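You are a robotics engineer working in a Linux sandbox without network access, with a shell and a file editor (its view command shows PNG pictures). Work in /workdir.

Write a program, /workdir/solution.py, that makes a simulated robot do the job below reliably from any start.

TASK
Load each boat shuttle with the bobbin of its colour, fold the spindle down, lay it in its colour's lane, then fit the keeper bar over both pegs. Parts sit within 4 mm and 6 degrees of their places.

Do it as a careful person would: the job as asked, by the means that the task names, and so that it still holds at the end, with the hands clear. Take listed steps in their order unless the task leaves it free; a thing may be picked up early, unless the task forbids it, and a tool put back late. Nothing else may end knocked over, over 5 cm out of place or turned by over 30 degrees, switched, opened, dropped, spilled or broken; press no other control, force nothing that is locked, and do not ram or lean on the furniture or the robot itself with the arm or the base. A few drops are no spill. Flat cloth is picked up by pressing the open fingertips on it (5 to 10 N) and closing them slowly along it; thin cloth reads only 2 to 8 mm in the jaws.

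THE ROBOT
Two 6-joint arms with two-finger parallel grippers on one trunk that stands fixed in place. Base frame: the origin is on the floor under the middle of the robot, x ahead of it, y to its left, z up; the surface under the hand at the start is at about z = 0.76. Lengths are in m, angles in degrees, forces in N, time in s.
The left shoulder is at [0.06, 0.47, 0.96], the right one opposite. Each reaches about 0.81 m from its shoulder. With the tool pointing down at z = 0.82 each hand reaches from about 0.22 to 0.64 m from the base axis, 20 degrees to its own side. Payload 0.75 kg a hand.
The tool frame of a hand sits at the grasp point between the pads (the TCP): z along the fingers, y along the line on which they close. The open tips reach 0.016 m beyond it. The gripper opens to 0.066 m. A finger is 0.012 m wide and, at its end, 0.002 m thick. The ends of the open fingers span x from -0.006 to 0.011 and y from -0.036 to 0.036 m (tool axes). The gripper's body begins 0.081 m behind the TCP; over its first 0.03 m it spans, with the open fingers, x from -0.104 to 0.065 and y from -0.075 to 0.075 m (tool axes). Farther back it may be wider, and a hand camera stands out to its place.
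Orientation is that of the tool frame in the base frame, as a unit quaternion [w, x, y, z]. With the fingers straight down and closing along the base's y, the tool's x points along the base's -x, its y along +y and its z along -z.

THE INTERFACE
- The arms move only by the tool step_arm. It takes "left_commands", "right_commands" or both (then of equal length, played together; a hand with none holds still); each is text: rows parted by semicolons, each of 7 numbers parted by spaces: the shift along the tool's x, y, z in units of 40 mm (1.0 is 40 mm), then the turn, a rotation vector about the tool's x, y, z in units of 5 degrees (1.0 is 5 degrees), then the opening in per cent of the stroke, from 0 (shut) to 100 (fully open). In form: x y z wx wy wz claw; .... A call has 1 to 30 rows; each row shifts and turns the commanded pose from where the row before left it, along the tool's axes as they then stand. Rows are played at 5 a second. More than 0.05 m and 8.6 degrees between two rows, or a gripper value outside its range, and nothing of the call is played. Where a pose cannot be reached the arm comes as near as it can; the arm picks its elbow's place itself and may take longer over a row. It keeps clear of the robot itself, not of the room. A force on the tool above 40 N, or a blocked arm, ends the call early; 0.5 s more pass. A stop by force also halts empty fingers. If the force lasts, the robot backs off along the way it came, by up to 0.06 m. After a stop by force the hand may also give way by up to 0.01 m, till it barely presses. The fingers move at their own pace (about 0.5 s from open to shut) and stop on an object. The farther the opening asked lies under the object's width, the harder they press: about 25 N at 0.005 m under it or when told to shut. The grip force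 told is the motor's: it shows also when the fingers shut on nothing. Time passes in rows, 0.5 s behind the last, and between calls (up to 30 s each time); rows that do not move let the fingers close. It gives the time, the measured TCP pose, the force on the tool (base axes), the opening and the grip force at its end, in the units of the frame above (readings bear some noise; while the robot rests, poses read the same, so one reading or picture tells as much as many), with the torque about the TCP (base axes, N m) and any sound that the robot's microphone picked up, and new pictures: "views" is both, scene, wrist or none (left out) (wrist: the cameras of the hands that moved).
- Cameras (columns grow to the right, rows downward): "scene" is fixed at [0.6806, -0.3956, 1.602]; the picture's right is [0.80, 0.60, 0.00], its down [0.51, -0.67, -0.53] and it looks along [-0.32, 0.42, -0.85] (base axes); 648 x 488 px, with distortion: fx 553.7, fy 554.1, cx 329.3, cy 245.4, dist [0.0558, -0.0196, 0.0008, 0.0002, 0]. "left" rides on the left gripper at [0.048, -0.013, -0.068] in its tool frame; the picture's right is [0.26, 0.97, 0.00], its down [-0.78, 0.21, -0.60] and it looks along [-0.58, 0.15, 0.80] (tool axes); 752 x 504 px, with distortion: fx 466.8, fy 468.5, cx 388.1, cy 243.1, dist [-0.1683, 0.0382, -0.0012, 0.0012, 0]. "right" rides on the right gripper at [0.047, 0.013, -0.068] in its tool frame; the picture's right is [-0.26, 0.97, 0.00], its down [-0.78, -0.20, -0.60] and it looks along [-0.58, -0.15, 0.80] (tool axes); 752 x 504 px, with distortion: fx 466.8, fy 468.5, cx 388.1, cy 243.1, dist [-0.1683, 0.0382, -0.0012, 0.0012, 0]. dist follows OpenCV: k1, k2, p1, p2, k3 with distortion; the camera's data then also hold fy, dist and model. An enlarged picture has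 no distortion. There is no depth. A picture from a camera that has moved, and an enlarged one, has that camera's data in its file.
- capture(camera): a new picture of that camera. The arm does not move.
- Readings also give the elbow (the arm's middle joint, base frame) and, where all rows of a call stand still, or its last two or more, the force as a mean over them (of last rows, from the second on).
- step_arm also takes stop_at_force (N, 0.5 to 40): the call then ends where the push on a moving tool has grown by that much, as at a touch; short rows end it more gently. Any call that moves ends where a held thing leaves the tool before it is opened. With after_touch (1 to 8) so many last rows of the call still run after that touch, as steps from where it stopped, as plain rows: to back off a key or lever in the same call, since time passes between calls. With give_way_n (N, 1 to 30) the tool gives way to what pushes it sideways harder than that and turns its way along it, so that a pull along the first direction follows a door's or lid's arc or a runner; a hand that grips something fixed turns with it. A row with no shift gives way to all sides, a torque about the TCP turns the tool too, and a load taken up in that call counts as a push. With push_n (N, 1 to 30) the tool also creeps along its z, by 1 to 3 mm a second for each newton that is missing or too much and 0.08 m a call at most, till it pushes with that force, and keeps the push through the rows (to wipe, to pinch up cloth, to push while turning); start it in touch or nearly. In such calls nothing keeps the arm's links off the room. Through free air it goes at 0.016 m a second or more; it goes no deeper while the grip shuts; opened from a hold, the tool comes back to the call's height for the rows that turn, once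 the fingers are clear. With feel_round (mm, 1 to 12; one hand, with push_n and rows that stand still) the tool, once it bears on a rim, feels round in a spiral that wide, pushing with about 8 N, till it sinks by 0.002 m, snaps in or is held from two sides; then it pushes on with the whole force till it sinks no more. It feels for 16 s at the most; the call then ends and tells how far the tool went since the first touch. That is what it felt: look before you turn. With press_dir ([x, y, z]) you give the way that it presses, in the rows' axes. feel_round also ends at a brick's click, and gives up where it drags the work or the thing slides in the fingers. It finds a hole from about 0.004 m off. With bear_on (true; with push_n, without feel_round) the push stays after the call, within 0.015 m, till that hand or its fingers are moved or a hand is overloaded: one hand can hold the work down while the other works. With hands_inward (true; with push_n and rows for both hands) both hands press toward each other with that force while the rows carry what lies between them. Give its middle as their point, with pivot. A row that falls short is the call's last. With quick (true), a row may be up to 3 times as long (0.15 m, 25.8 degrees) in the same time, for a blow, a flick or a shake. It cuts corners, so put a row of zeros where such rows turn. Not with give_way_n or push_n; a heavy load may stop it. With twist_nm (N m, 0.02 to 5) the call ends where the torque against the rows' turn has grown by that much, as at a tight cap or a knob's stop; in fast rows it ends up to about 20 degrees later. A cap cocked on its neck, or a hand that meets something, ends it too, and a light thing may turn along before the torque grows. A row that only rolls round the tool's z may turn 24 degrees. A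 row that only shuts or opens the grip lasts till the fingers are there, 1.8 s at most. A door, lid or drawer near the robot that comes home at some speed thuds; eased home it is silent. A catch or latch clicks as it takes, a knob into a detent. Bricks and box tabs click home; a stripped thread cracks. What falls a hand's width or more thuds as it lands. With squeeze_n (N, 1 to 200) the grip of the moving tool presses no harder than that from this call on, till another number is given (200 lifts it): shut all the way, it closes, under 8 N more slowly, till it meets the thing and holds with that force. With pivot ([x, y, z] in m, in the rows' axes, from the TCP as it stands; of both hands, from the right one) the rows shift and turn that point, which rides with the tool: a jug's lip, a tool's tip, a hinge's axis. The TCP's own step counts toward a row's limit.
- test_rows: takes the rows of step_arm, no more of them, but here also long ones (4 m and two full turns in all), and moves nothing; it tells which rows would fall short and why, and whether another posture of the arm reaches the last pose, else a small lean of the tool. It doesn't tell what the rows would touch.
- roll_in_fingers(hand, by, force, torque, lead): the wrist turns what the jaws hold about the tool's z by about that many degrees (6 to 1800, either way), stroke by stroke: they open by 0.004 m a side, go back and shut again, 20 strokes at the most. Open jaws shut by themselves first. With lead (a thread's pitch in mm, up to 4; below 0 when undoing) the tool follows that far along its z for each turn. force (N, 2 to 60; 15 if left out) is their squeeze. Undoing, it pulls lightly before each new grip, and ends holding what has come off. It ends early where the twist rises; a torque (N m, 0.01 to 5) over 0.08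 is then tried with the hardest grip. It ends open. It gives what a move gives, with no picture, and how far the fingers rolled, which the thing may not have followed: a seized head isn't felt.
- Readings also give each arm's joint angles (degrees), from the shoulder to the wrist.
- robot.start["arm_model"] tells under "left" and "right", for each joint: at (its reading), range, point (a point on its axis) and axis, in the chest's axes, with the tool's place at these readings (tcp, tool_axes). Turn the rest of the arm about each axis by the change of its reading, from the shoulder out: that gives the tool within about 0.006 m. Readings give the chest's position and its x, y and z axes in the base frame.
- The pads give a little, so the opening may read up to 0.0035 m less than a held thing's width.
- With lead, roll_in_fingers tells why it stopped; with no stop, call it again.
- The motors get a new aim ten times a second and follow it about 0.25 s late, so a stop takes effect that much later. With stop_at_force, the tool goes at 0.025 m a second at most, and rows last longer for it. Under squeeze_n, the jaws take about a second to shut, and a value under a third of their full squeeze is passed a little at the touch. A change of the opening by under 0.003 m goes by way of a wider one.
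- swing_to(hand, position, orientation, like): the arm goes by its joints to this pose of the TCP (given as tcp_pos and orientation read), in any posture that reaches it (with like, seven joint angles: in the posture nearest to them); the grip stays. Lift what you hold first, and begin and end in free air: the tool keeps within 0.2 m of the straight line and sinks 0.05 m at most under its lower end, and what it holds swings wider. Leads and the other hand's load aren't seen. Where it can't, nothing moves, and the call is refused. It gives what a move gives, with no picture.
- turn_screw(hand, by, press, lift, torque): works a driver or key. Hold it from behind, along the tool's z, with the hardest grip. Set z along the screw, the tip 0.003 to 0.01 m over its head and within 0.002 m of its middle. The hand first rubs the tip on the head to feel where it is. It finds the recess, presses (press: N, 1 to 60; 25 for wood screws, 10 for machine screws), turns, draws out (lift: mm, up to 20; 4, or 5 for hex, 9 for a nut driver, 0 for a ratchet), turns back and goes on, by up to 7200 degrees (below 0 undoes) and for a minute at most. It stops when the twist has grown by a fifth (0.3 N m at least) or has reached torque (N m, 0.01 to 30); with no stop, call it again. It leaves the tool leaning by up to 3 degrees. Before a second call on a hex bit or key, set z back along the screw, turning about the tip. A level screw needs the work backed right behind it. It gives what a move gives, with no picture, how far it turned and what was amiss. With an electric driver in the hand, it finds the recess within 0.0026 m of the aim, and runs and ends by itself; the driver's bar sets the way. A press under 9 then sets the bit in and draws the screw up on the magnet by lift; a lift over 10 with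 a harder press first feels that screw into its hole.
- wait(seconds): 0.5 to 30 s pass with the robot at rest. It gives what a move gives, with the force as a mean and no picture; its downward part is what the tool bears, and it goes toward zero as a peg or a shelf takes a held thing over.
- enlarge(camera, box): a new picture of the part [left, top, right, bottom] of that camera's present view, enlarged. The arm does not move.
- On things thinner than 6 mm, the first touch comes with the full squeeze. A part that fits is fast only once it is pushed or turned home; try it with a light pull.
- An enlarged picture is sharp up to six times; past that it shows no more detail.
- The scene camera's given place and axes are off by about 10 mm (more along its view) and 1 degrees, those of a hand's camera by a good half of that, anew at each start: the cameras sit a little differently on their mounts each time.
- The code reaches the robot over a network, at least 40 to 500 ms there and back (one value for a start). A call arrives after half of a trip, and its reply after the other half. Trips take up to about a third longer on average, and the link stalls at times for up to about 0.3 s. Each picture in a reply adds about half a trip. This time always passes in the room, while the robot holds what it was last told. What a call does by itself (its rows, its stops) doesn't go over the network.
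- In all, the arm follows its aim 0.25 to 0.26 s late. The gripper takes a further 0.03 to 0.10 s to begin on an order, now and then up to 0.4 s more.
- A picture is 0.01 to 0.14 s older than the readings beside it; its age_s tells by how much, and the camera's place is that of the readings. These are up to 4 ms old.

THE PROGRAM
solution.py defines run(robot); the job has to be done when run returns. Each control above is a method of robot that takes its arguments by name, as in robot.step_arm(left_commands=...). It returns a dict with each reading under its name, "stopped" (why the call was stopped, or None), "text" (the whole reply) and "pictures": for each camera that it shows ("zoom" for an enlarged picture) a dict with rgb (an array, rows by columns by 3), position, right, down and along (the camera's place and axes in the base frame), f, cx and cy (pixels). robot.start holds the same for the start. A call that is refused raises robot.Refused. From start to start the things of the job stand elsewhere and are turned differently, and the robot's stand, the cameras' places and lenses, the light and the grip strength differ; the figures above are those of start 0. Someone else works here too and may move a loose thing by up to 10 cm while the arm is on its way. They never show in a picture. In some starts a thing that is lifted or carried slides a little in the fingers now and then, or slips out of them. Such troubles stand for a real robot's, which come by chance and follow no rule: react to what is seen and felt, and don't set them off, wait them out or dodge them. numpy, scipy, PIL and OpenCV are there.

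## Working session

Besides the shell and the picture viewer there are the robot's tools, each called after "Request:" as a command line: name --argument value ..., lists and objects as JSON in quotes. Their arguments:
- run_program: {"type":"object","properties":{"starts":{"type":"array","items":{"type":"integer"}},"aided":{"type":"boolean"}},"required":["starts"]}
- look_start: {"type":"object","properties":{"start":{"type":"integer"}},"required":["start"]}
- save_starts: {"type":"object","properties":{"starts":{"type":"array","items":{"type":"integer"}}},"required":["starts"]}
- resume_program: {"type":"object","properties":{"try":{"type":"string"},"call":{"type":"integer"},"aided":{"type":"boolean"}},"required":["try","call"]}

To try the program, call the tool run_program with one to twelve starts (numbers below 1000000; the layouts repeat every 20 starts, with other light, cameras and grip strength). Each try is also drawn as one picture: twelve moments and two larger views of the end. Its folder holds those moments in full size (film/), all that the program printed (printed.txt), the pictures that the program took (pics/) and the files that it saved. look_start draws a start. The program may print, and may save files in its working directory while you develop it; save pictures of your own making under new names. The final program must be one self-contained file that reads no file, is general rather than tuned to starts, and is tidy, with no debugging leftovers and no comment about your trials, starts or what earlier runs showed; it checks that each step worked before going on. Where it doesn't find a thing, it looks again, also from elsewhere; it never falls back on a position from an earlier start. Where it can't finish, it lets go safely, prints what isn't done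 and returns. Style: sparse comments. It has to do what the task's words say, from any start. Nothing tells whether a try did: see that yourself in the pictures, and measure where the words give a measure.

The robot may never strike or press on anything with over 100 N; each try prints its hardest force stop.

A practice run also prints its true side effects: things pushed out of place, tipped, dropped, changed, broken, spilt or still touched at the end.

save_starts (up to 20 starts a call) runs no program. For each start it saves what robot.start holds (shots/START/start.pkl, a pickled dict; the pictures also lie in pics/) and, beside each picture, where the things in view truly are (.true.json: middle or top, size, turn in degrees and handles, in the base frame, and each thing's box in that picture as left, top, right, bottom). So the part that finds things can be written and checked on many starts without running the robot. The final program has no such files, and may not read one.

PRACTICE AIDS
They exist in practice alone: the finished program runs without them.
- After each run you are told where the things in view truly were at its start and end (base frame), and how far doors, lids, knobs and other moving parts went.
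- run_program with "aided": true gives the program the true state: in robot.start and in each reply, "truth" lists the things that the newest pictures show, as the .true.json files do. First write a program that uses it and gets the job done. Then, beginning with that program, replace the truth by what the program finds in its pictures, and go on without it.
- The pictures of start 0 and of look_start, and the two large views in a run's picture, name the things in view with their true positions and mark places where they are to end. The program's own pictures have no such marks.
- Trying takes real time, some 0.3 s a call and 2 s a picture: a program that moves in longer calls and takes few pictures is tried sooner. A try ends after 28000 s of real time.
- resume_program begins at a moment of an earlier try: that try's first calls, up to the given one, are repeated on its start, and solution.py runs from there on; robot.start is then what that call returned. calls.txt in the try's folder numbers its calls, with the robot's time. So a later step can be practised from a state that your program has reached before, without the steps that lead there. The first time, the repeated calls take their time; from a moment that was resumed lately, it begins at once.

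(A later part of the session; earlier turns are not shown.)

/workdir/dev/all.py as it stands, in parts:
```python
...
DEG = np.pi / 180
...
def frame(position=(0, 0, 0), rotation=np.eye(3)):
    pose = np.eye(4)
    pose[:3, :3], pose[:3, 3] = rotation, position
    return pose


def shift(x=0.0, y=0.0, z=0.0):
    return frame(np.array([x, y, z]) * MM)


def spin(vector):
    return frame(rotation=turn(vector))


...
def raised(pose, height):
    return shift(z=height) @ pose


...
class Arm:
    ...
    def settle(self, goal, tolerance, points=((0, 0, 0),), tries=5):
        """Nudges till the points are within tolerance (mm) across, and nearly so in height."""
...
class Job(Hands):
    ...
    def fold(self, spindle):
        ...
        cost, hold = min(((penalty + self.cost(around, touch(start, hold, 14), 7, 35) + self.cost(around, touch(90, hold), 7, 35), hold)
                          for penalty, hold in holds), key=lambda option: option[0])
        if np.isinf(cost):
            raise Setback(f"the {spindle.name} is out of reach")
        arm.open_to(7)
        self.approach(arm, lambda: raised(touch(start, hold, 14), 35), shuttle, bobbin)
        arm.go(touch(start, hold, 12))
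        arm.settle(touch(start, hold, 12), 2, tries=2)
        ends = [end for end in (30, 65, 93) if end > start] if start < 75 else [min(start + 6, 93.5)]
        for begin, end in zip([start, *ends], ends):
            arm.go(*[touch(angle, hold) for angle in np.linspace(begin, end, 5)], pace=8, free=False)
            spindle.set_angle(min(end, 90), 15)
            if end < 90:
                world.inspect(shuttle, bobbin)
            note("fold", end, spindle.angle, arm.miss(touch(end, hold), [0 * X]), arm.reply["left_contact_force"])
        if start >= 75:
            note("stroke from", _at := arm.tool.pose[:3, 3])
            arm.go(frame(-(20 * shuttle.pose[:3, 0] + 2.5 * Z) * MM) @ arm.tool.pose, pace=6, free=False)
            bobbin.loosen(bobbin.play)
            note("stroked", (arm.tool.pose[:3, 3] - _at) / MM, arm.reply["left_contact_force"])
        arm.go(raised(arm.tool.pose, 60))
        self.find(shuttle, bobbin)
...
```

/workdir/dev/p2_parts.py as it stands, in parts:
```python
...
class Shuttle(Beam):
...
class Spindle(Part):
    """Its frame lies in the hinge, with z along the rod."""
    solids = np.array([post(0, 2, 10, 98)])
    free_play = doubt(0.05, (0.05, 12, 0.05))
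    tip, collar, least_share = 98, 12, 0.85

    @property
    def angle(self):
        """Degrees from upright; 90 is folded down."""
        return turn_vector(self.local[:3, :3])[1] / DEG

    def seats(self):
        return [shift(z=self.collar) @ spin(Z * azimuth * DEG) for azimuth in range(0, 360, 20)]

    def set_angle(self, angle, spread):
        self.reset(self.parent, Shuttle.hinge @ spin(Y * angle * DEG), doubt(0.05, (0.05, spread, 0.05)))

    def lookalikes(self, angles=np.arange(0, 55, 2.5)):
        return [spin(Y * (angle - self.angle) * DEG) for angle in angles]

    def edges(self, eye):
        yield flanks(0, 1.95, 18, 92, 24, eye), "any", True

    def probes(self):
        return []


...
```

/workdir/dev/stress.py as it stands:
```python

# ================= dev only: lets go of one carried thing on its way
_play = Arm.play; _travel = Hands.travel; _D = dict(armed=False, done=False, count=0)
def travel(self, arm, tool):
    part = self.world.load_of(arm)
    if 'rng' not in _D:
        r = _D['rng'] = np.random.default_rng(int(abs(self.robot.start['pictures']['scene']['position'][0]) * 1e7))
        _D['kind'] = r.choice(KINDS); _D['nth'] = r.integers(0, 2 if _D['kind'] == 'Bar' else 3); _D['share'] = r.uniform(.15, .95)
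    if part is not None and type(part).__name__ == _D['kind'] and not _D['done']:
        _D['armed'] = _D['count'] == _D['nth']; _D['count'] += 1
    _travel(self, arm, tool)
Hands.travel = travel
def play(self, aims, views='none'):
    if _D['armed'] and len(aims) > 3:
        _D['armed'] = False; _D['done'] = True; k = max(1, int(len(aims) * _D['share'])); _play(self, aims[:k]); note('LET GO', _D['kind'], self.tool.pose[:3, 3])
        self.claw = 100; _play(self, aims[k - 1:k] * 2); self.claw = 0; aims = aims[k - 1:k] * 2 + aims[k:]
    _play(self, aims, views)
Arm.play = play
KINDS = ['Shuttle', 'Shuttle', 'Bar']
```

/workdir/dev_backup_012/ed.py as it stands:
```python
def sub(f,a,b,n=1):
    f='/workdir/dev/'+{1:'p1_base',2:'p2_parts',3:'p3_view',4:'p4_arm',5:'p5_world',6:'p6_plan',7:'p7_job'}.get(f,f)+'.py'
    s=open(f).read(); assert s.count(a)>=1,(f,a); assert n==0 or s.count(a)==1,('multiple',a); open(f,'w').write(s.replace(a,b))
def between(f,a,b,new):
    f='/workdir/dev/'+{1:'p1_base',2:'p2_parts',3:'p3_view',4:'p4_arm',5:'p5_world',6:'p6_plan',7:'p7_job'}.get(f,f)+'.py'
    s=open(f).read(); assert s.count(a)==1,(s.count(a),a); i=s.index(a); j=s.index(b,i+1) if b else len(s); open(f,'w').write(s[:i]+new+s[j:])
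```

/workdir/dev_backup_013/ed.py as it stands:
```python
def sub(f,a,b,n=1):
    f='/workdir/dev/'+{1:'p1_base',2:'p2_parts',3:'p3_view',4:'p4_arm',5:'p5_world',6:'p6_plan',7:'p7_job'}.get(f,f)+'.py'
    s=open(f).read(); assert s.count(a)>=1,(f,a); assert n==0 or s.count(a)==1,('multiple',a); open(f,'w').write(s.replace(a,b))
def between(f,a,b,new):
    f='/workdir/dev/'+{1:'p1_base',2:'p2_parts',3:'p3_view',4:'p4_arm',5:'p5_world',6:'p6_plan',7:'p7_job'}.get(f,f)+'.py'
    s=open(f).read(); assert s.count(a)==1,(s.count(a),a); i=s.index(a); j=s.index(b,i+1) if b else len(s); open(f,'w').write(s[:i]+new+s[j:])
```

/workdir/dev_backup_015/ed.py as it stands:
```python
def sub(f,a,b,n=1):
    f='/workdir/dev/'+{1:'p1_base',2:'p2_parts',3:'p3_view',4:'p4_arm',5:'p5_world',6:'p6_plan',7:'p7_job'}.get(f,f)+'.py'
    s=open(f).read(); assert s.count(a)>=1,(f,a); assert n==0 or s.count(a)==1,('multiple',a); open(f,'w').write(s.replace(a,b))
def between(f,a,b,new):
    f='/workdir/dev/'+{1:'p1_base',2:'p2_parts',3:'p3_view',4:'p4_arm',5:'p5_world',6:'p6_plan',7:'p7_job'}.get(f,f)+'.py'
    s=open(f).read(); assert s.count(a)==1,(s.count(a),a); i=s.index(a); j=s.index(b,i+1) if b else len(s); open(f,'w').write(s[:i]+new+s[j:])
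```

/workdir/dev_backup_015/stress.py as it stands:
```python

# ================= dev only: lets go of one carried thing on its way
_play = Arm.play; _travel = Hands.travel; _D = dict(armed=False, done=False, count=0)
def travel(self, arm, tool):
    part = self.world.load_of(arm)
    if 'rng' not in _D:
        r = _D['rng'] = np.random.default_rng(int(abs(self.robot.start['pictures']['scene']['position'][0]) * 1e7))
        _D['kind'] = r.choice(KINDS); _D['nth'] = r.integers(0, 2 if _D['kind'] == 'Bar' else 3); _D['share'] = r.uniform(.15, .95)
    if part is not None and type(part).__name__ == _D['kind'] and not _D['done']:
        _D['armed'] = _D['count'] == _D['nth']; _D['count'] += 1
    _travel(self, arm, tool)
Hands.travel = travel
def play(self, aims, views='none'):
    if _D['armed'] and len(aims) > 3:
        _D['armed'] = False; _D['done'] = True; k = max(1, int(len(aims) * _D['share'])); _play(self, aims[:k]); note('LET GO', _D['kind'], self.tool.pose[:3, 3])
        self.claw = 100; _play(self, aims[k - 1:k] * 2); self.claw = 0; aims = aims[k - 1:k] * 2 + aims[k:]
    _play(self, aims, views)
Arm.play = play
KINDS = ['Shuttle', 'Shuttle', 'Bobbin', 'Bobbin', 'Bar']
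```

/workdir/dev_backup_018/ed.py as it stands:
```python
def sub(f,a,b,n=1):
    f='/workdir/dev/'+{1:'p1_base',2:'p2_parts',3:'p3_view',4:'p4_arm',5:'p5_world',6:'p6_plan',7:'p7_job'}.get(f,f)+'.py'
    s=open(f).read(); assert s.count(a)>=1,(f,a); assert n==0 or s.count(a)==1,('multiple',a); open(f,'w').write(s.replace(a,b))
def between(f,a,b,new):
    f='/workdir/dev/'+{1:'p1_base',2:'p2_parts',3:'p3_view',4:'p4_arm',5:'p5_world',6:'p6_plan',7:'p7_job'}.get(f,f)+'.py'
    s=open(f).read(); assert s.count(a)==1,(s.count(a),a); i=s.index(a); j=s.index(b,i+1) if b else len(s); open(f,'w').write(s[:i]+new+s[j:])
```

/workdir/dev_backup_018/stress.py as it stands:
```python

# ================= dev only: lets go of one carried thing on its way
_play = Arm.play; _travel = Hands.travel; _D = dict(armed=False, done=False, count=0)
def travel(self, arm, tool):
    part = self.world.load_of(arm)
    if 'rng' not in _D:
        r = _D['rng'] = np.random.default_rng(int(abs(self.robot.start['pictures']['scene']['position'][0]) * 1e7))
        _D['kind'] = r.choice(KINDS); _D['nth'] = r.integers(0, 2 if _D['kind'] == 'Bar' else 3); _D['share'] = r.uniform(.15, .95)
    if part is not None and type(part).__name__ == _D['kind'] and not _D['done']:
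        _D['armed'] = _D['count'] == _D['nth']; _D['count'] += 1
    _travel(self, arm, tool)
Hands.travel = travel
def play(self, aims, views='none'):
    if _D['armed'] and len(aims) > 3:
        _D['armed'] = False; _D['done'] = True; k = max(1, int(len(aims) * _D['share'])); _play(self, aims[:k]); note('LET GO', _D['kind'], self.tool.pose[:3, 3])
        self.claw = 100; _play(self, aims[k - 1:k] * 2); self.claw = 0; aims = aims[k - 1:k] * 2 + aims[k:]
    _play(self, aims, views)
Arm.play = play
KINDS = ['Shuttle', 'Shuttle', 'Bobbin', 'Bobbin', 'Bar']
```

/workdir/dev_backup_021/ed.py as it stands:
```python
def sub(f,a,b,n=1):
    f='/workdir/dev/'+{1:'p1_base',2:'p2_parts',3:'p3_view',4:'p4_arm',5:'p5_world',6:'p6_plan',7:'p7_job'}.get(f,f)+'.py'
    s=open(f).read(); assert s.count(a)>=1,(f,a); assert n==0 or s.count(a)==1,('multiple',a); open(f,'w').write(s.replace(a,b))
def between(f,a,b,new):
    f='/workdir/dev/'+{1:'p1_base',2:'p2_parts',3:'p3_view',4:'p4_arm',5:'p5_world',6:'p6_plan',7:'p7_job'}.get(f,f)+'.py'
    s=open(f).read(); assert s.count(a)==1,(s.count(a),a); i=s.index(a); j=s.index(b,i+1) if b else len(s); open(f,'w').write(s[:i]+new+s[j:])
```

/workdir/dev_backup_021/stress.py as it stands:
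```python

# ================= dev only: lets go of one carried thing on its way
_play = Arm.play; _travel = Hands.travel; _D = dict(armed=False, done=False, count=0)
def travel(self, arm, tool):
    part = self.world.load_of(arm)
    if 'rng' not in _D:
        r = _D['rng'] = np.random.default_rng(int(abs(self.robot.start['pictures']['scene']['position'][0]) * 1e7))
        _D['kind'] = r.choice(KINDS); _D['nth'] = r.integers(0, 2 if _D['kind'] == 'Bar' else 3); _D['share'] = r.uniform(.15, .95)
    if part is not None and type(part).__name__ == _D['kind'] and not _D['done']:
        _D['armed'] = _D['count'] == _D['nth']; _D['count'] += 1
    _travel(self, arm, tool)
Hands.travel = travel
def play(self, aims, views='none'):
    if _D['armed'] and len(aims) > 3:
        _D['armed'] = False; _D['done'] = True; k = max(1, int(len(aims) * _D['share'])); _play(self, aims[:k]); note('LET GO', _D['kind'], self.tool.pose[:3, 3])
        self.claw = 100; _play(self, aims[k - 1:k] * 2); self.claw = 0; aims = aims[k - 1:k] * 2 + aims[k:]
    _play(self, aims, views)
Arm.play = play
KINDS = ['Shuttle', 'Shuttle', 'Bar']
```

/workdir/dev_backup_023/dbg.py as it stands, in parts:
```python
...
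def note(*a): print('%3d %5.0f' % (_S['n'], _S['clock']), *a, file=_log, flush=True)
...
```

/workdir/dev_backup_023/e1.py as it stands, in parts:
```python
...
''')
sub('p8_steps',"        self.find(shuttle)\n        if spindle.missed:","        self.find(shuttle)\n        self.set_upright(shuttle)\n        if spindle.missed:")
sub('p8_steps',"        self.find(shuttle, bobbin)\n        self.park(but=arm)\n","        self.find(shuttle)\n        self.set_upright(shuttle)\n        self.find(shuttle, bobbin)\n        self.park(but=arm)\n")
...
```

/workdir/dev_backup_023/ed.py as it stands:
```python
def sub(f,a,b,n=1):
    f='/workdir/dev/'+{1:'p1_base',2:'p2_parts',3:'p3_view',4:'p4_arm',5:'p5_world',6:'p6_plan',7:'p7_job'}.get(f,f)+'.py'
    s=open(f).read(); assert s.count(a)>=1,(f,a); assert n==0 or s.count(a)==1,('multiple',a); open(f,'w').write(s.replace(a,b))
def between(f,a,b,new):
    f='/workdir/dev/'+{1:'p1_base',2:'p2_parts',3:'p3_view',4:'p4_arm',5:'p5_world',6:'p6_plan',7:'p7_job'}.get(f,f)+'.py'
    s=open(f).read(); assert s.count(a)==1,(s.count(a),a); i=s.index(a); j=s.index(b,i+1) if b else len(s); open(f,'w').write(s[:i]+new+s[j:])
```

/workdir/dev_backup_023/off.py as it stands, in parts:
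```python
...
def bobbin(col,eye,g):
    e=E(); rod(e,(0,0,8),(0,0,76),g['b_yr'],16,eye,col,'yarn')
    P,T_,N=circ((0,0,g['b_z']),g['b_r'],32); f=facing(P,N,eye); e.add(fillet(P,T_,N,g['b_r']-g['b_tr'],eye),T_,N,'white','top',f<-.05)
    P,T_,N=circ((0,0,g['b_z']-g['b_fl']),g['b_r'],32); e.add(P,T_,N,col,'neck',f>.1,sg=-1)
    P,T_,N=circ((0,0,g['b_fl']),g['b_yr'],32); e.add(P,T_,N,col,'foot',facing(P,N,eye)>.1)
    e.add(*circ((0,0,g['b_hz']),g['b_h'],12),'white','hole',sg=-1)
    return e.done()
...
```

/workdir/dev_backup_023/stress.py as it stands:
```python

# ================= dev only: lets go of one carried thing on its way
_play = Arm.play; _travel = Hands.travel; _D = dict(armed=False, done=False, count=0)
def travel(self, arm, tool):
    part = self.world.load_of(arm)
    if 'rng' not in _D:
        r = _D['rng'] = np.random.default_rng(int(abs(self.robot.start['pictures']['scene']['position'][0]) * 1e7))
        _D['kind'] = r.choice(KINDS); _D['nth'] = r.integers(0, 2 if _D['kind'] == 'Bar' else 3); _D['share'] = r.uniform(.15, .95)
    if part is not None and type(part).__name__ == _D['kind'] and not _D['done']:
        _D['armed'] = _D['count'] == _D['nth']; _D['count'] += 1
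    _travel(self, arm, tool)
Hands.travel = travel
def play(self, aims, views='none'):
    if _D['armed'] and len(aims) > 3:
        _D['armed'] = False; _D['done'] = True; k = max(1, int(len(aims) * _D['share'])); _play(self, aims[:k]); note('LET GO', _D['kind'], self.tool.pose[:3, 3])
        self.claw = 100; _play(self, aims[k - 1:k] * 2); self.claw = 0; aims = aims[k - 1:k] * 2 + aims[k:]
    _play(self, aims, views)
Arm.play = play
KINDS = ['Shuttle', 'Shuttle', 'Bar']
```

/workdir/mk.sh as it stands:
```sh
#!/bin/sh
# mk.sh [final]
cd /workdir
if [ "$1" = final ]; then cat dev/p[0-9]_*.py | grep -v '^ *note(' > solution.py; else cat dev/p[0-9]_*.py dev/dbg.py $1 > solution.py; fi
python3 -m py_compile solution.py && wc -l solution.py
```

```bash
cd /workdir && for s in 113 114; do echo == $s; grep -E ' fold [789]|stroked|folded|laid|DRAWN' runs/025_start$s/log.txt | cut -c1-130; done
```

```text
== 113
 83   182 DRAWN OUT
 84   186 fold 93 89.99999999999999 [[-15.38   0.14  23.02]] [5.7, -0.3, -1.4]
 86   187 folded 78.16630678360833 [ 0.85 -0.11 12.02]
 94   200 fold 84.15507459334007 83.77700396610332 [[ 0.88 -0.32  0.99]] [1.6, -0.1, 3.3]
 95   204 stroked [19.97 -0.81 -2.87] [-5.9, -0.2, 0.7]
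 97   205 folded 83.95647155775292 [ 1.48 -0.28 11.91]
133   282 DRAWN OUT
134   287 fold 93 89.99999999999999 [[-15.55  -0.72  21.3 ]] [2.2, 0.2, 2.7]
136   288 folded 78.92527069509067 [ 0.84  0.23 12.15]
144   310 fold 85.01600574486056 85.75641262029477 [[ 0.12 -0.01 -0.35]] [1.3, -0.2, 4.0]
145   314 stroked [20.09 -1.09 -2.96] [-5.7, 2.7, 1.2]
147   315 folded 86.37848289046181 [ 0.99  0.04 11.48]
189   399 DRAWN OUT
190   404 fold 93 89.99999999999999 [[-16.94  -2.12  21.15]] [1.6, 0.7, 2.6]
192   406 folded 79.86523204523819 [ 0.83 -0.64 12.35]
200   423 fold 85.77416838866371 85.2476155030106 [[-0.02  0.36  0.31]] [2.0, 1.0, 2.7]
201   428 stroked [19.56  1.42 -3.12] [-6.1, 0.9, 1.7]
203   430 folded 85.69758156217466 [ 1.16 -0.23 11.72]
230   480 laid [ 0.99  0.16 -0.85 -0.07  0.57  0.02] -0.18396099634364838
237   498 fold 91.80125985033833 89.99999999999999 [[ 0.56 -0.63  1.61]] [0.4, 1.5, 8.4]
238   500 stroked [19.98 -0.08 -0.05] [-8.8, 2.0, 7.4]
240   502 folded 88.78885807250614 [ 1.76 -0.31 11.98]
268   555 laid [ 0.56  0.64 -0.05  0.37  0.02  0.03] -0.029035207661671336
275   569 fold 90.0625132552444 89.99999999999999 [[1.01 0.12 0.96]] [1.4, 0.6, 2.7]
276   571 stroked [21.53  0.14 -1.61] [-7.5, 0.2, 2.5]
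278   573 folded 89.47867232378174 [ 1.71 -0.4  11.22]
307   629 laid [-0.45  1.33  0.03  0.56 -0.03 -0.01] -0.7649057364663303
== 114
 80   168 DRAWN OUT
 81   172 fold 93 89.99999999999999 [[-16.2    0.79  20.56]] [6.2, -0.7, -2.8]
 83   173 folded 79.93193254787036 [ 0.94 -0.44 12.39]
 91   185 fold 85.91231491432298 86.14895388955726 [[-0.28 -1.13 -0.63]] [1.6, 0.6, 2.9]
 92   188 stroked [21.09 -0.41 -3.04] [-6.3, 0.1, 1.3]
 94   189 folded 86.33645144370074 [ 1.15 -0.38 11.96]
133   256 DRAWN OUT
134   259 fold 93 89.99999999999999 [[16.21 -3.02 19.01]] [-7.5, 3.4, 1.6]
136   260 folded 80.39468074252646 [ 0.43 -0.32 12.7 ]
144   271 fold 86.35761716144195 85.97697843513988 [[-0.05 -0.66 -0.51]] [-5.7, 2.6, 1.1]
145   274 stroked [-19.24   2.63  -2.33] [6.9, -3.5, -3.9]
147   275 folded 86.01583461822781 [ 0.61 -0.38 12.53]
184   341 DRAWN OUT
185   344 fold 93 89.99999999999999 [[-15.53  -0.29  22.45]] [6.8, -1.4, -3.8]
187   346 folded 78.80361272482449 [-0.03 -0.16 12.23]
195   359 fold 84.72717166545769 85.39293938660956 [[-1.35 -1.24 -0.78]] [2.2, 0.4, 1.5]
196   362 stroked [19.14 -0.9  -2.52] [-6.9, 1.4, 1.5]
198   364 folded 85.48805932802267 [ 0.73  0.05 11.9 ]
205   377 fold 92.01792446939793 89.99999999999999 [[-0.26 -0.23  1.68]] [-8.0, 2.8, 5.3]
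206   378 stroked [-16.39   2.05  -0.24] [9.0, -2.0, 0.7]
208   380 folded 89.51647239112994 [ 1.04  0.12 11.82]
235   425 laid [ 0.81  0.14  0.1  -0.78 -0.03  0.03] -0.0209376048011638
242   437 fold 92.38253745599263 89.99999999999999 [[ 0.53 -0.38  2.13]] [-0.1, 2.1, 13.1]
243   439 stroked [20.62 -3.   -0.27] [-10.4, 1.4, 11.0]
245   441 folded 88.49734060227789 [ 1.37 -0.75 11.67]
272   485 laid [ 1.13  0.75  0.22  0.24  0.03 -0.24] -0.5858207185384767
279   497 fold 91.53426356587478 89.99999999999999 [[1.76 0.14 1.52]] [-0.2, -0.5, 6.3]
280   499 stroked [20.25 -2.68 -0.15] [-8.9, 1.2, 6.6]
282   501 folded 89.05043232374929 [ 1.16 -0.54 11.82]
308   544 laid [ 0.32  0.91 -0.03  0.49  0.02 -0.15] -0.12039536665898787
```

```bash
cd /workdir/dev && cat > /tmp/e4.py <<'E'
import sys; sys.path.insert(0,'.')
from ed import *
sub('p8_steps','''        ends = [end for end in (30, 65, 93) if end > start] if start < 75 else [min(start + 6, 93.5)]
''','''        last = min(max(start, spindle.propped) + 6, 93) if bobbin.off_collar > 5 else 93
        ends = [end for end in (30, 65) if end > start] + [last]
''')
sub('p8_steps','''            if end < 90:
''','''            if end < last:
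''')
sub(2,'''    """Its frame lies in the hinge, with z along the rod."""''','''    """Its frame lies in the hinge, with z along the rod. A bobbin that has slid outwards leaves it propped on the deck."""''')
sub(2,'''tip, collar, least_share = 98, 12, 0.85''','''tip, collar, propped, least_share = 98, 12, 79, 0.85''')
E
python3 /tmp/e4.py; cd ..; cat > dev/slide2.py <<'E'

# ================= dev only: drags each bobbin outwards by its near flange in the last part of its first fold
_go = Arm.go; _fold = Job.fold; _T = dict(shuttle=None, done=set(), n=0)
def fold(self, spindle):
    _T['shuttle'] = spindle.parent if spindle not in _T['done'] else None; _T['done'].add(spindle); _T['n'] = 0; _fold(self, spindle); _T['shuttle'] = None
Job.fold = fold
def go(self, *goals, **k):
    if _T['shuttle'] is not None and len(goals) == 5:
        _T['n'] += 1
        if _T['n'] == 3:
            S = _T['shuttle'].pose; R = goals[0][:3, :3]
            def at(along, off, angle=80):
                return frame((S @ Shuttle.hinge @ spin(Y * angle * DEG) @ shift(-off, 0, along))[:3, 3], R) @ shift(z=-16)
            _go(self, *goals[:3], **k); _go(self, raised(goals[2], 25), at(4, 30), pace=10); self.settle(at(4, 22), 1.5)
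            _go(self, at(4, 7), at(16, 7), at(19, 7), at(16, 30), pace=4, free=False); note('DRAWN OUT'); return
    _go(self, *goals, **k)
Arm.go = go
E
./mk.sh dev/slide2.py
```

```text
2006 solution.py
```

Request:
run_program --starts '[115,116]' --aided true

```text
start 115: the program ran to its end; ended at 649 s after 343 calls; force stops 0; side effects: none; picture: runs/026_start115/film.png
truly, at the start (base frame, m): shuttle rack middle [0.36, 0.077, 0.789], turned -88.0 degrees; purple boat shuttle middle [0.323, 0.299, 0.773], turned -174.0 degrees; purple weft bobbin middle [0.436, -0.082, 0.814], turned -82.0 degrees; yellow boat shuttle middle [0.387, 0.368, 0.773], turned 179.0 degrees; yellow weft bobbin middle [0.318, -0.099, 0.814], turned -82.0 degrees; teal boat shuttle middle [0.358, 0.23, 0.773], turned 180.0 degrees; teal weft bobbin middle [0.377, -0.091, 0.814], turned -82.0 degrees; keeper bar middle [0.377, -0.258, 0.767], turned -53.0 degrees; peg board middle [0.377, -0.091, 0.778], turned -82.0 degrees; teal shuttle spindle middle [0.41, 0.23, 0.805], turned to 90.0 degrees (shut 0.0, open 90.0); purple shuttle spindle middle [0.375, 0.305, 0.805], turned to 90.0 degrees (shut 0.0, open 90.0); yarn scale tare button middle [0.544, 0.155, 0.781], slid to -0.0 (shut 0.0, open 0.002); yellow shuttle spindle middle [0.439, 0.366, 0.805], turned to 90.0 degrees (shut 0.0, open 90.0)
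truly, at the end (base frame, m): shuttle rack middle [0.364, 0.075, 0.789], turned -89.0 degrees; purple boat shuttle middle [0.364, 0.132, 0.783], turned -179.0 degrees; purple weft bobbin middle [0.362, 0.132, 0.785], turned -89.0 degrees; yellow boat shuttle middle [0.365, 0.075, 0.783], turned -179.0 degrees; yellow weft bobbin middle [0.363, 0.075, 0.785], turned -89.0 degrees; teal boat shuttle middle [0.366, 0.019, 0.783], turned -179.0 degrees; teal weft bobbin middle [0.365, 0.019, 0.785], turned -89.0 degrees; keeper bar middle [0.364, 0.075, 0.806], turned 91.0 degrees; taut yarn hank middle [0.576, -0.6, 0.813], turned -90.0 degrees; purple shuttle spindle middle [0.387, 0.133, 0.786], turned to -0.0 degrees (shut 0.0, open 90.0)
truly, parts that move: teal shuttle spindle turns from 0 (shut) to 90 (open) degrees: 90 at the start, -0 to 90 on the way, -0 at the end; purple shuttle spindle turns from 0 (shut) to 90 (open) degrees: 90 at the start, -0 to 90 on the way, -0 at the end; yarn scale tare button slides from 0 (shut) to 2 (open) mm: -0 at the start, -0 to -0 on the way, -0 at the end; yellow shuttle spindle turns from 0 (shut) to 90 (open) degrees: 90 at the start, -0 to 90 on the way, -0 at the end
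All three shuttles are loaded and laid, and the bar is fitted.

start 116: the program ran to its end; ended at 566 s after 339 calls; force stops 0; side effects: none; picture: runs/026_start116/film.png
truly, at the start (base frame, m): shuttle rack middle [0.448, 0.082, 0.789], turned -87.0 degrees; purple boat shuttle middle [0.472, 0.309, 0.773], turned -179.0 degrees; purple weft bobbin middle [0.494, -0.089, 0.814], turned -97.0 degrees; yellow boat shuttle middle [0.489, 0.378, 0.773], turned 176.0 degrees; yellow weft bobbin middle [0.375, -0.074, 0.814], turned -97.0 degrees; teal boat shuttle middle [0.425, 0.247, 0.773], turned 176.0 degrees; teal weft bobbin middle [0.434, -0.082, 0.814], turned -97.0 degrees; keeper bar middle [0.398, -0.288, 0.767], turned 117.0 degrees; teal shuttle spindle middle [0.477, 0.243, 0.805], turned to 90.0 degrees (shut 0.0, open 90.0); peg board middle [0.434, -0.082, 0.778], turned -97.0 degrees; purple shuttle spindle middle [0.524, 0.31, 0.805], turned to 90.0 degrees (shut 0.0, open 90.0); yellow shuttle spindle middle [0.541, 0.375, 0.805], turned to 90.0 degrees (shut 0.0, open 90.0); yarn scale tare button middle [0.644, 0.155, 0.781], slid to -0.0 (shut 0.0, open 0.002)
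truly, at the end (base frame, m): shuttle rack middle [0.45, 0.081, 0.789], turned -87.0 degrees; purple boat shuttle middle [0.448, 0.136, 0.783], turned -177.0 degrees; purple weft bobbin middle [0.444, 0.135, 0.785], turned 92.0 degrees; yellow boat shuttle middle [0.452, 0.08, 0.783], turned -177.0 degrees; yellow weft bobbin middle [0.45, 0.08, 0.785], turned -87.0 degrees; teal boat shuttle middle [0.453, 0.024, 0.783], turned 3.0 degrees; teal weft bobbin middle [0.454, 0.025, 0.785], turned 93.0 degrees; keeper bar middle [0.45, 0.08, 0.806], turned -87.0 degrees
truly, parts that move: teal shuttle spindle turns from 0 (shut) to 90 (open) degrees: 90 at the start, -0 to 90 on the way, -0 at the end; purple shuttle spindle turns from 0 (shut) to 90 (open) degrees: 90 at the start, -0 to 90 on the way, -0 at the end; yellow shuttle spindle turns from 0 (shut) to 90 (open) degrees: 90 at the start, -0 to 90 on the way, -0 at the end; yarn scale tare button slides from 0 (shut) to 2 (open) mm: -0 at the start, -0 to -0 on the way, -0 at the end
Setback: the purple bobbin does not slide on
All three shuttles are loaded and laid, and the bar is fitted.
```

```bash
cd /workdir && for s in 115 116; do echo == $s; grep -E ' fold [789]|stroked|folded|laid|DRAWN|SETB' runs/026_start$s/log.txt | cut -c1-130; done
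```

```text
== 115
 89   195 DRAWN OUT
 89   195 fold 93 89.99999999999999 [[62.74 -0.79 25.91]] [0.6, -0.9, -4.3]
 91   196 folded 89.97706475279267 [ 0.24  0.77 16.09]
134   271 DRAWN OUT
134   271 fold 93 89.99999999999999 [[61.68 -1.9  25.71]] [-0.4, 0.4, -5.5]
136   272 folded 90.22603126954247 [ 0.93 -0.16 17.8 ]
183   352 DRAWN OUT
183   352 fold 93 89.99999999999999 [[62.38  5.46 26.88]] [-0.8, -0.5, -3.7]
185   354 folded 90.21988283001131 [ 0.26  0.17 17.56]
210   396 laid [ 0.49  1.19 -0.24  0.53  0.05  0.19] 5.775153428476713
217   405 fold 93 89.99999999999999 [[-0.3   0.05  3.25]] [-2.9, 3.9, 5.9]
218   407 stroked [10.69 -4.88  0.49] [-9.8, 8.6, 5.6]
220   409 folded 90.15400394430144 [ 1.08  0.01 11.94]
245   454 laid [-0.99 -0.35  0.02  0.56 -0.02  0.27] 5.57692952336884
252   466 fold 93 89.99999999999999 [[ 1.09 -0.08  3.06]] [0.5, 1.3, 8.2]
253   467 stroked [12.15 -5.9   0.79] [-9.5, 4.4, 5.2]
255   469 folded 90.25591026904348 [ 1.04  0.12 11.66]
283   518 laid [-0.83 -0.59 -0.13  0.29  0.08  0.08] 4.5376247978575535
290   533 fold 93 89.99999999999999 [[ 0.48 -0.5   3.44]] [0.7, 0.4, 10.4]
291   534 stroked [13.98 -5.73  0.68] [-8.1, 5.7, 5.5]
293   536 folded 90.25028286021043 [ 1.35  0.2  11.64]
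== 116
 85   155 DRAWN OUT
 85   155 fold 93 89.99999999999999 [[60.86 -3.12 23.45]] [0.1, -0.8, -3.9]
 87   156 folded 89.92591243476913 [-0.03  0.36 17.29]
127   218 DRAWN OUT
127   218 fold 93 89.99999999999999 [[61.13 -4.96 24.32]] [0.7, -0.7, -4.6]
129   219 folded 90.24661903578897 [ 1.35 -0.31 18.22]
152   256 SETBACK load the purple bobbin does not slide on
188   320 DRAWN OUT
188   320 fold 93 89.99999999999999 [[61.2   1.96 25.95]] [0.8, -0.1, -4.6]
190   321 folded 89.56646162520288 [ 0.14  0.74 12.84]
218   365 laid [ 0.62  0.79 -0.82 -0.38  0.01 -0.1 ] 6.010504020764504
225   378 fold 93 89.99999999999999 [[ 1.08 -2.79 11.25]] [-8.6, 10.6, 11.7]
226   380 stroked [-16.89   0.42   0.51] [7.5, -10.1, -1.7]
228   381 folded 89.99522345367525 [ 0.73  0.29 12.24]
253   418 laid [-0.37  1.12 -0.41  0.76  0.22 -0.11] 0.903233963529928
279   457 laid [ 0.75  1.14 -0.53  0.58  0.23 -0.09] 5.90447177043017
286   471 fold 93 89.99999999999999 [[-0.44 -0.78  3.73]] [-0.7, -0.3, 8.1]
287   473 stroked [15.92 -4.01  0.54] [-8.9, 7.3, 4.0]
289   474 folded 90.07998005018527 [ 0.94 -0.07 11.94]
```

```bash
cd /workdir && sed -i "s/^KINDS = .*/KINDS = ['Shuttle', 'Shuttle', 'Shuttle', 'Bar']/" dev/stress.py && ./mk.sh dev/stress.py
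```

```text
2008 solution.py
```

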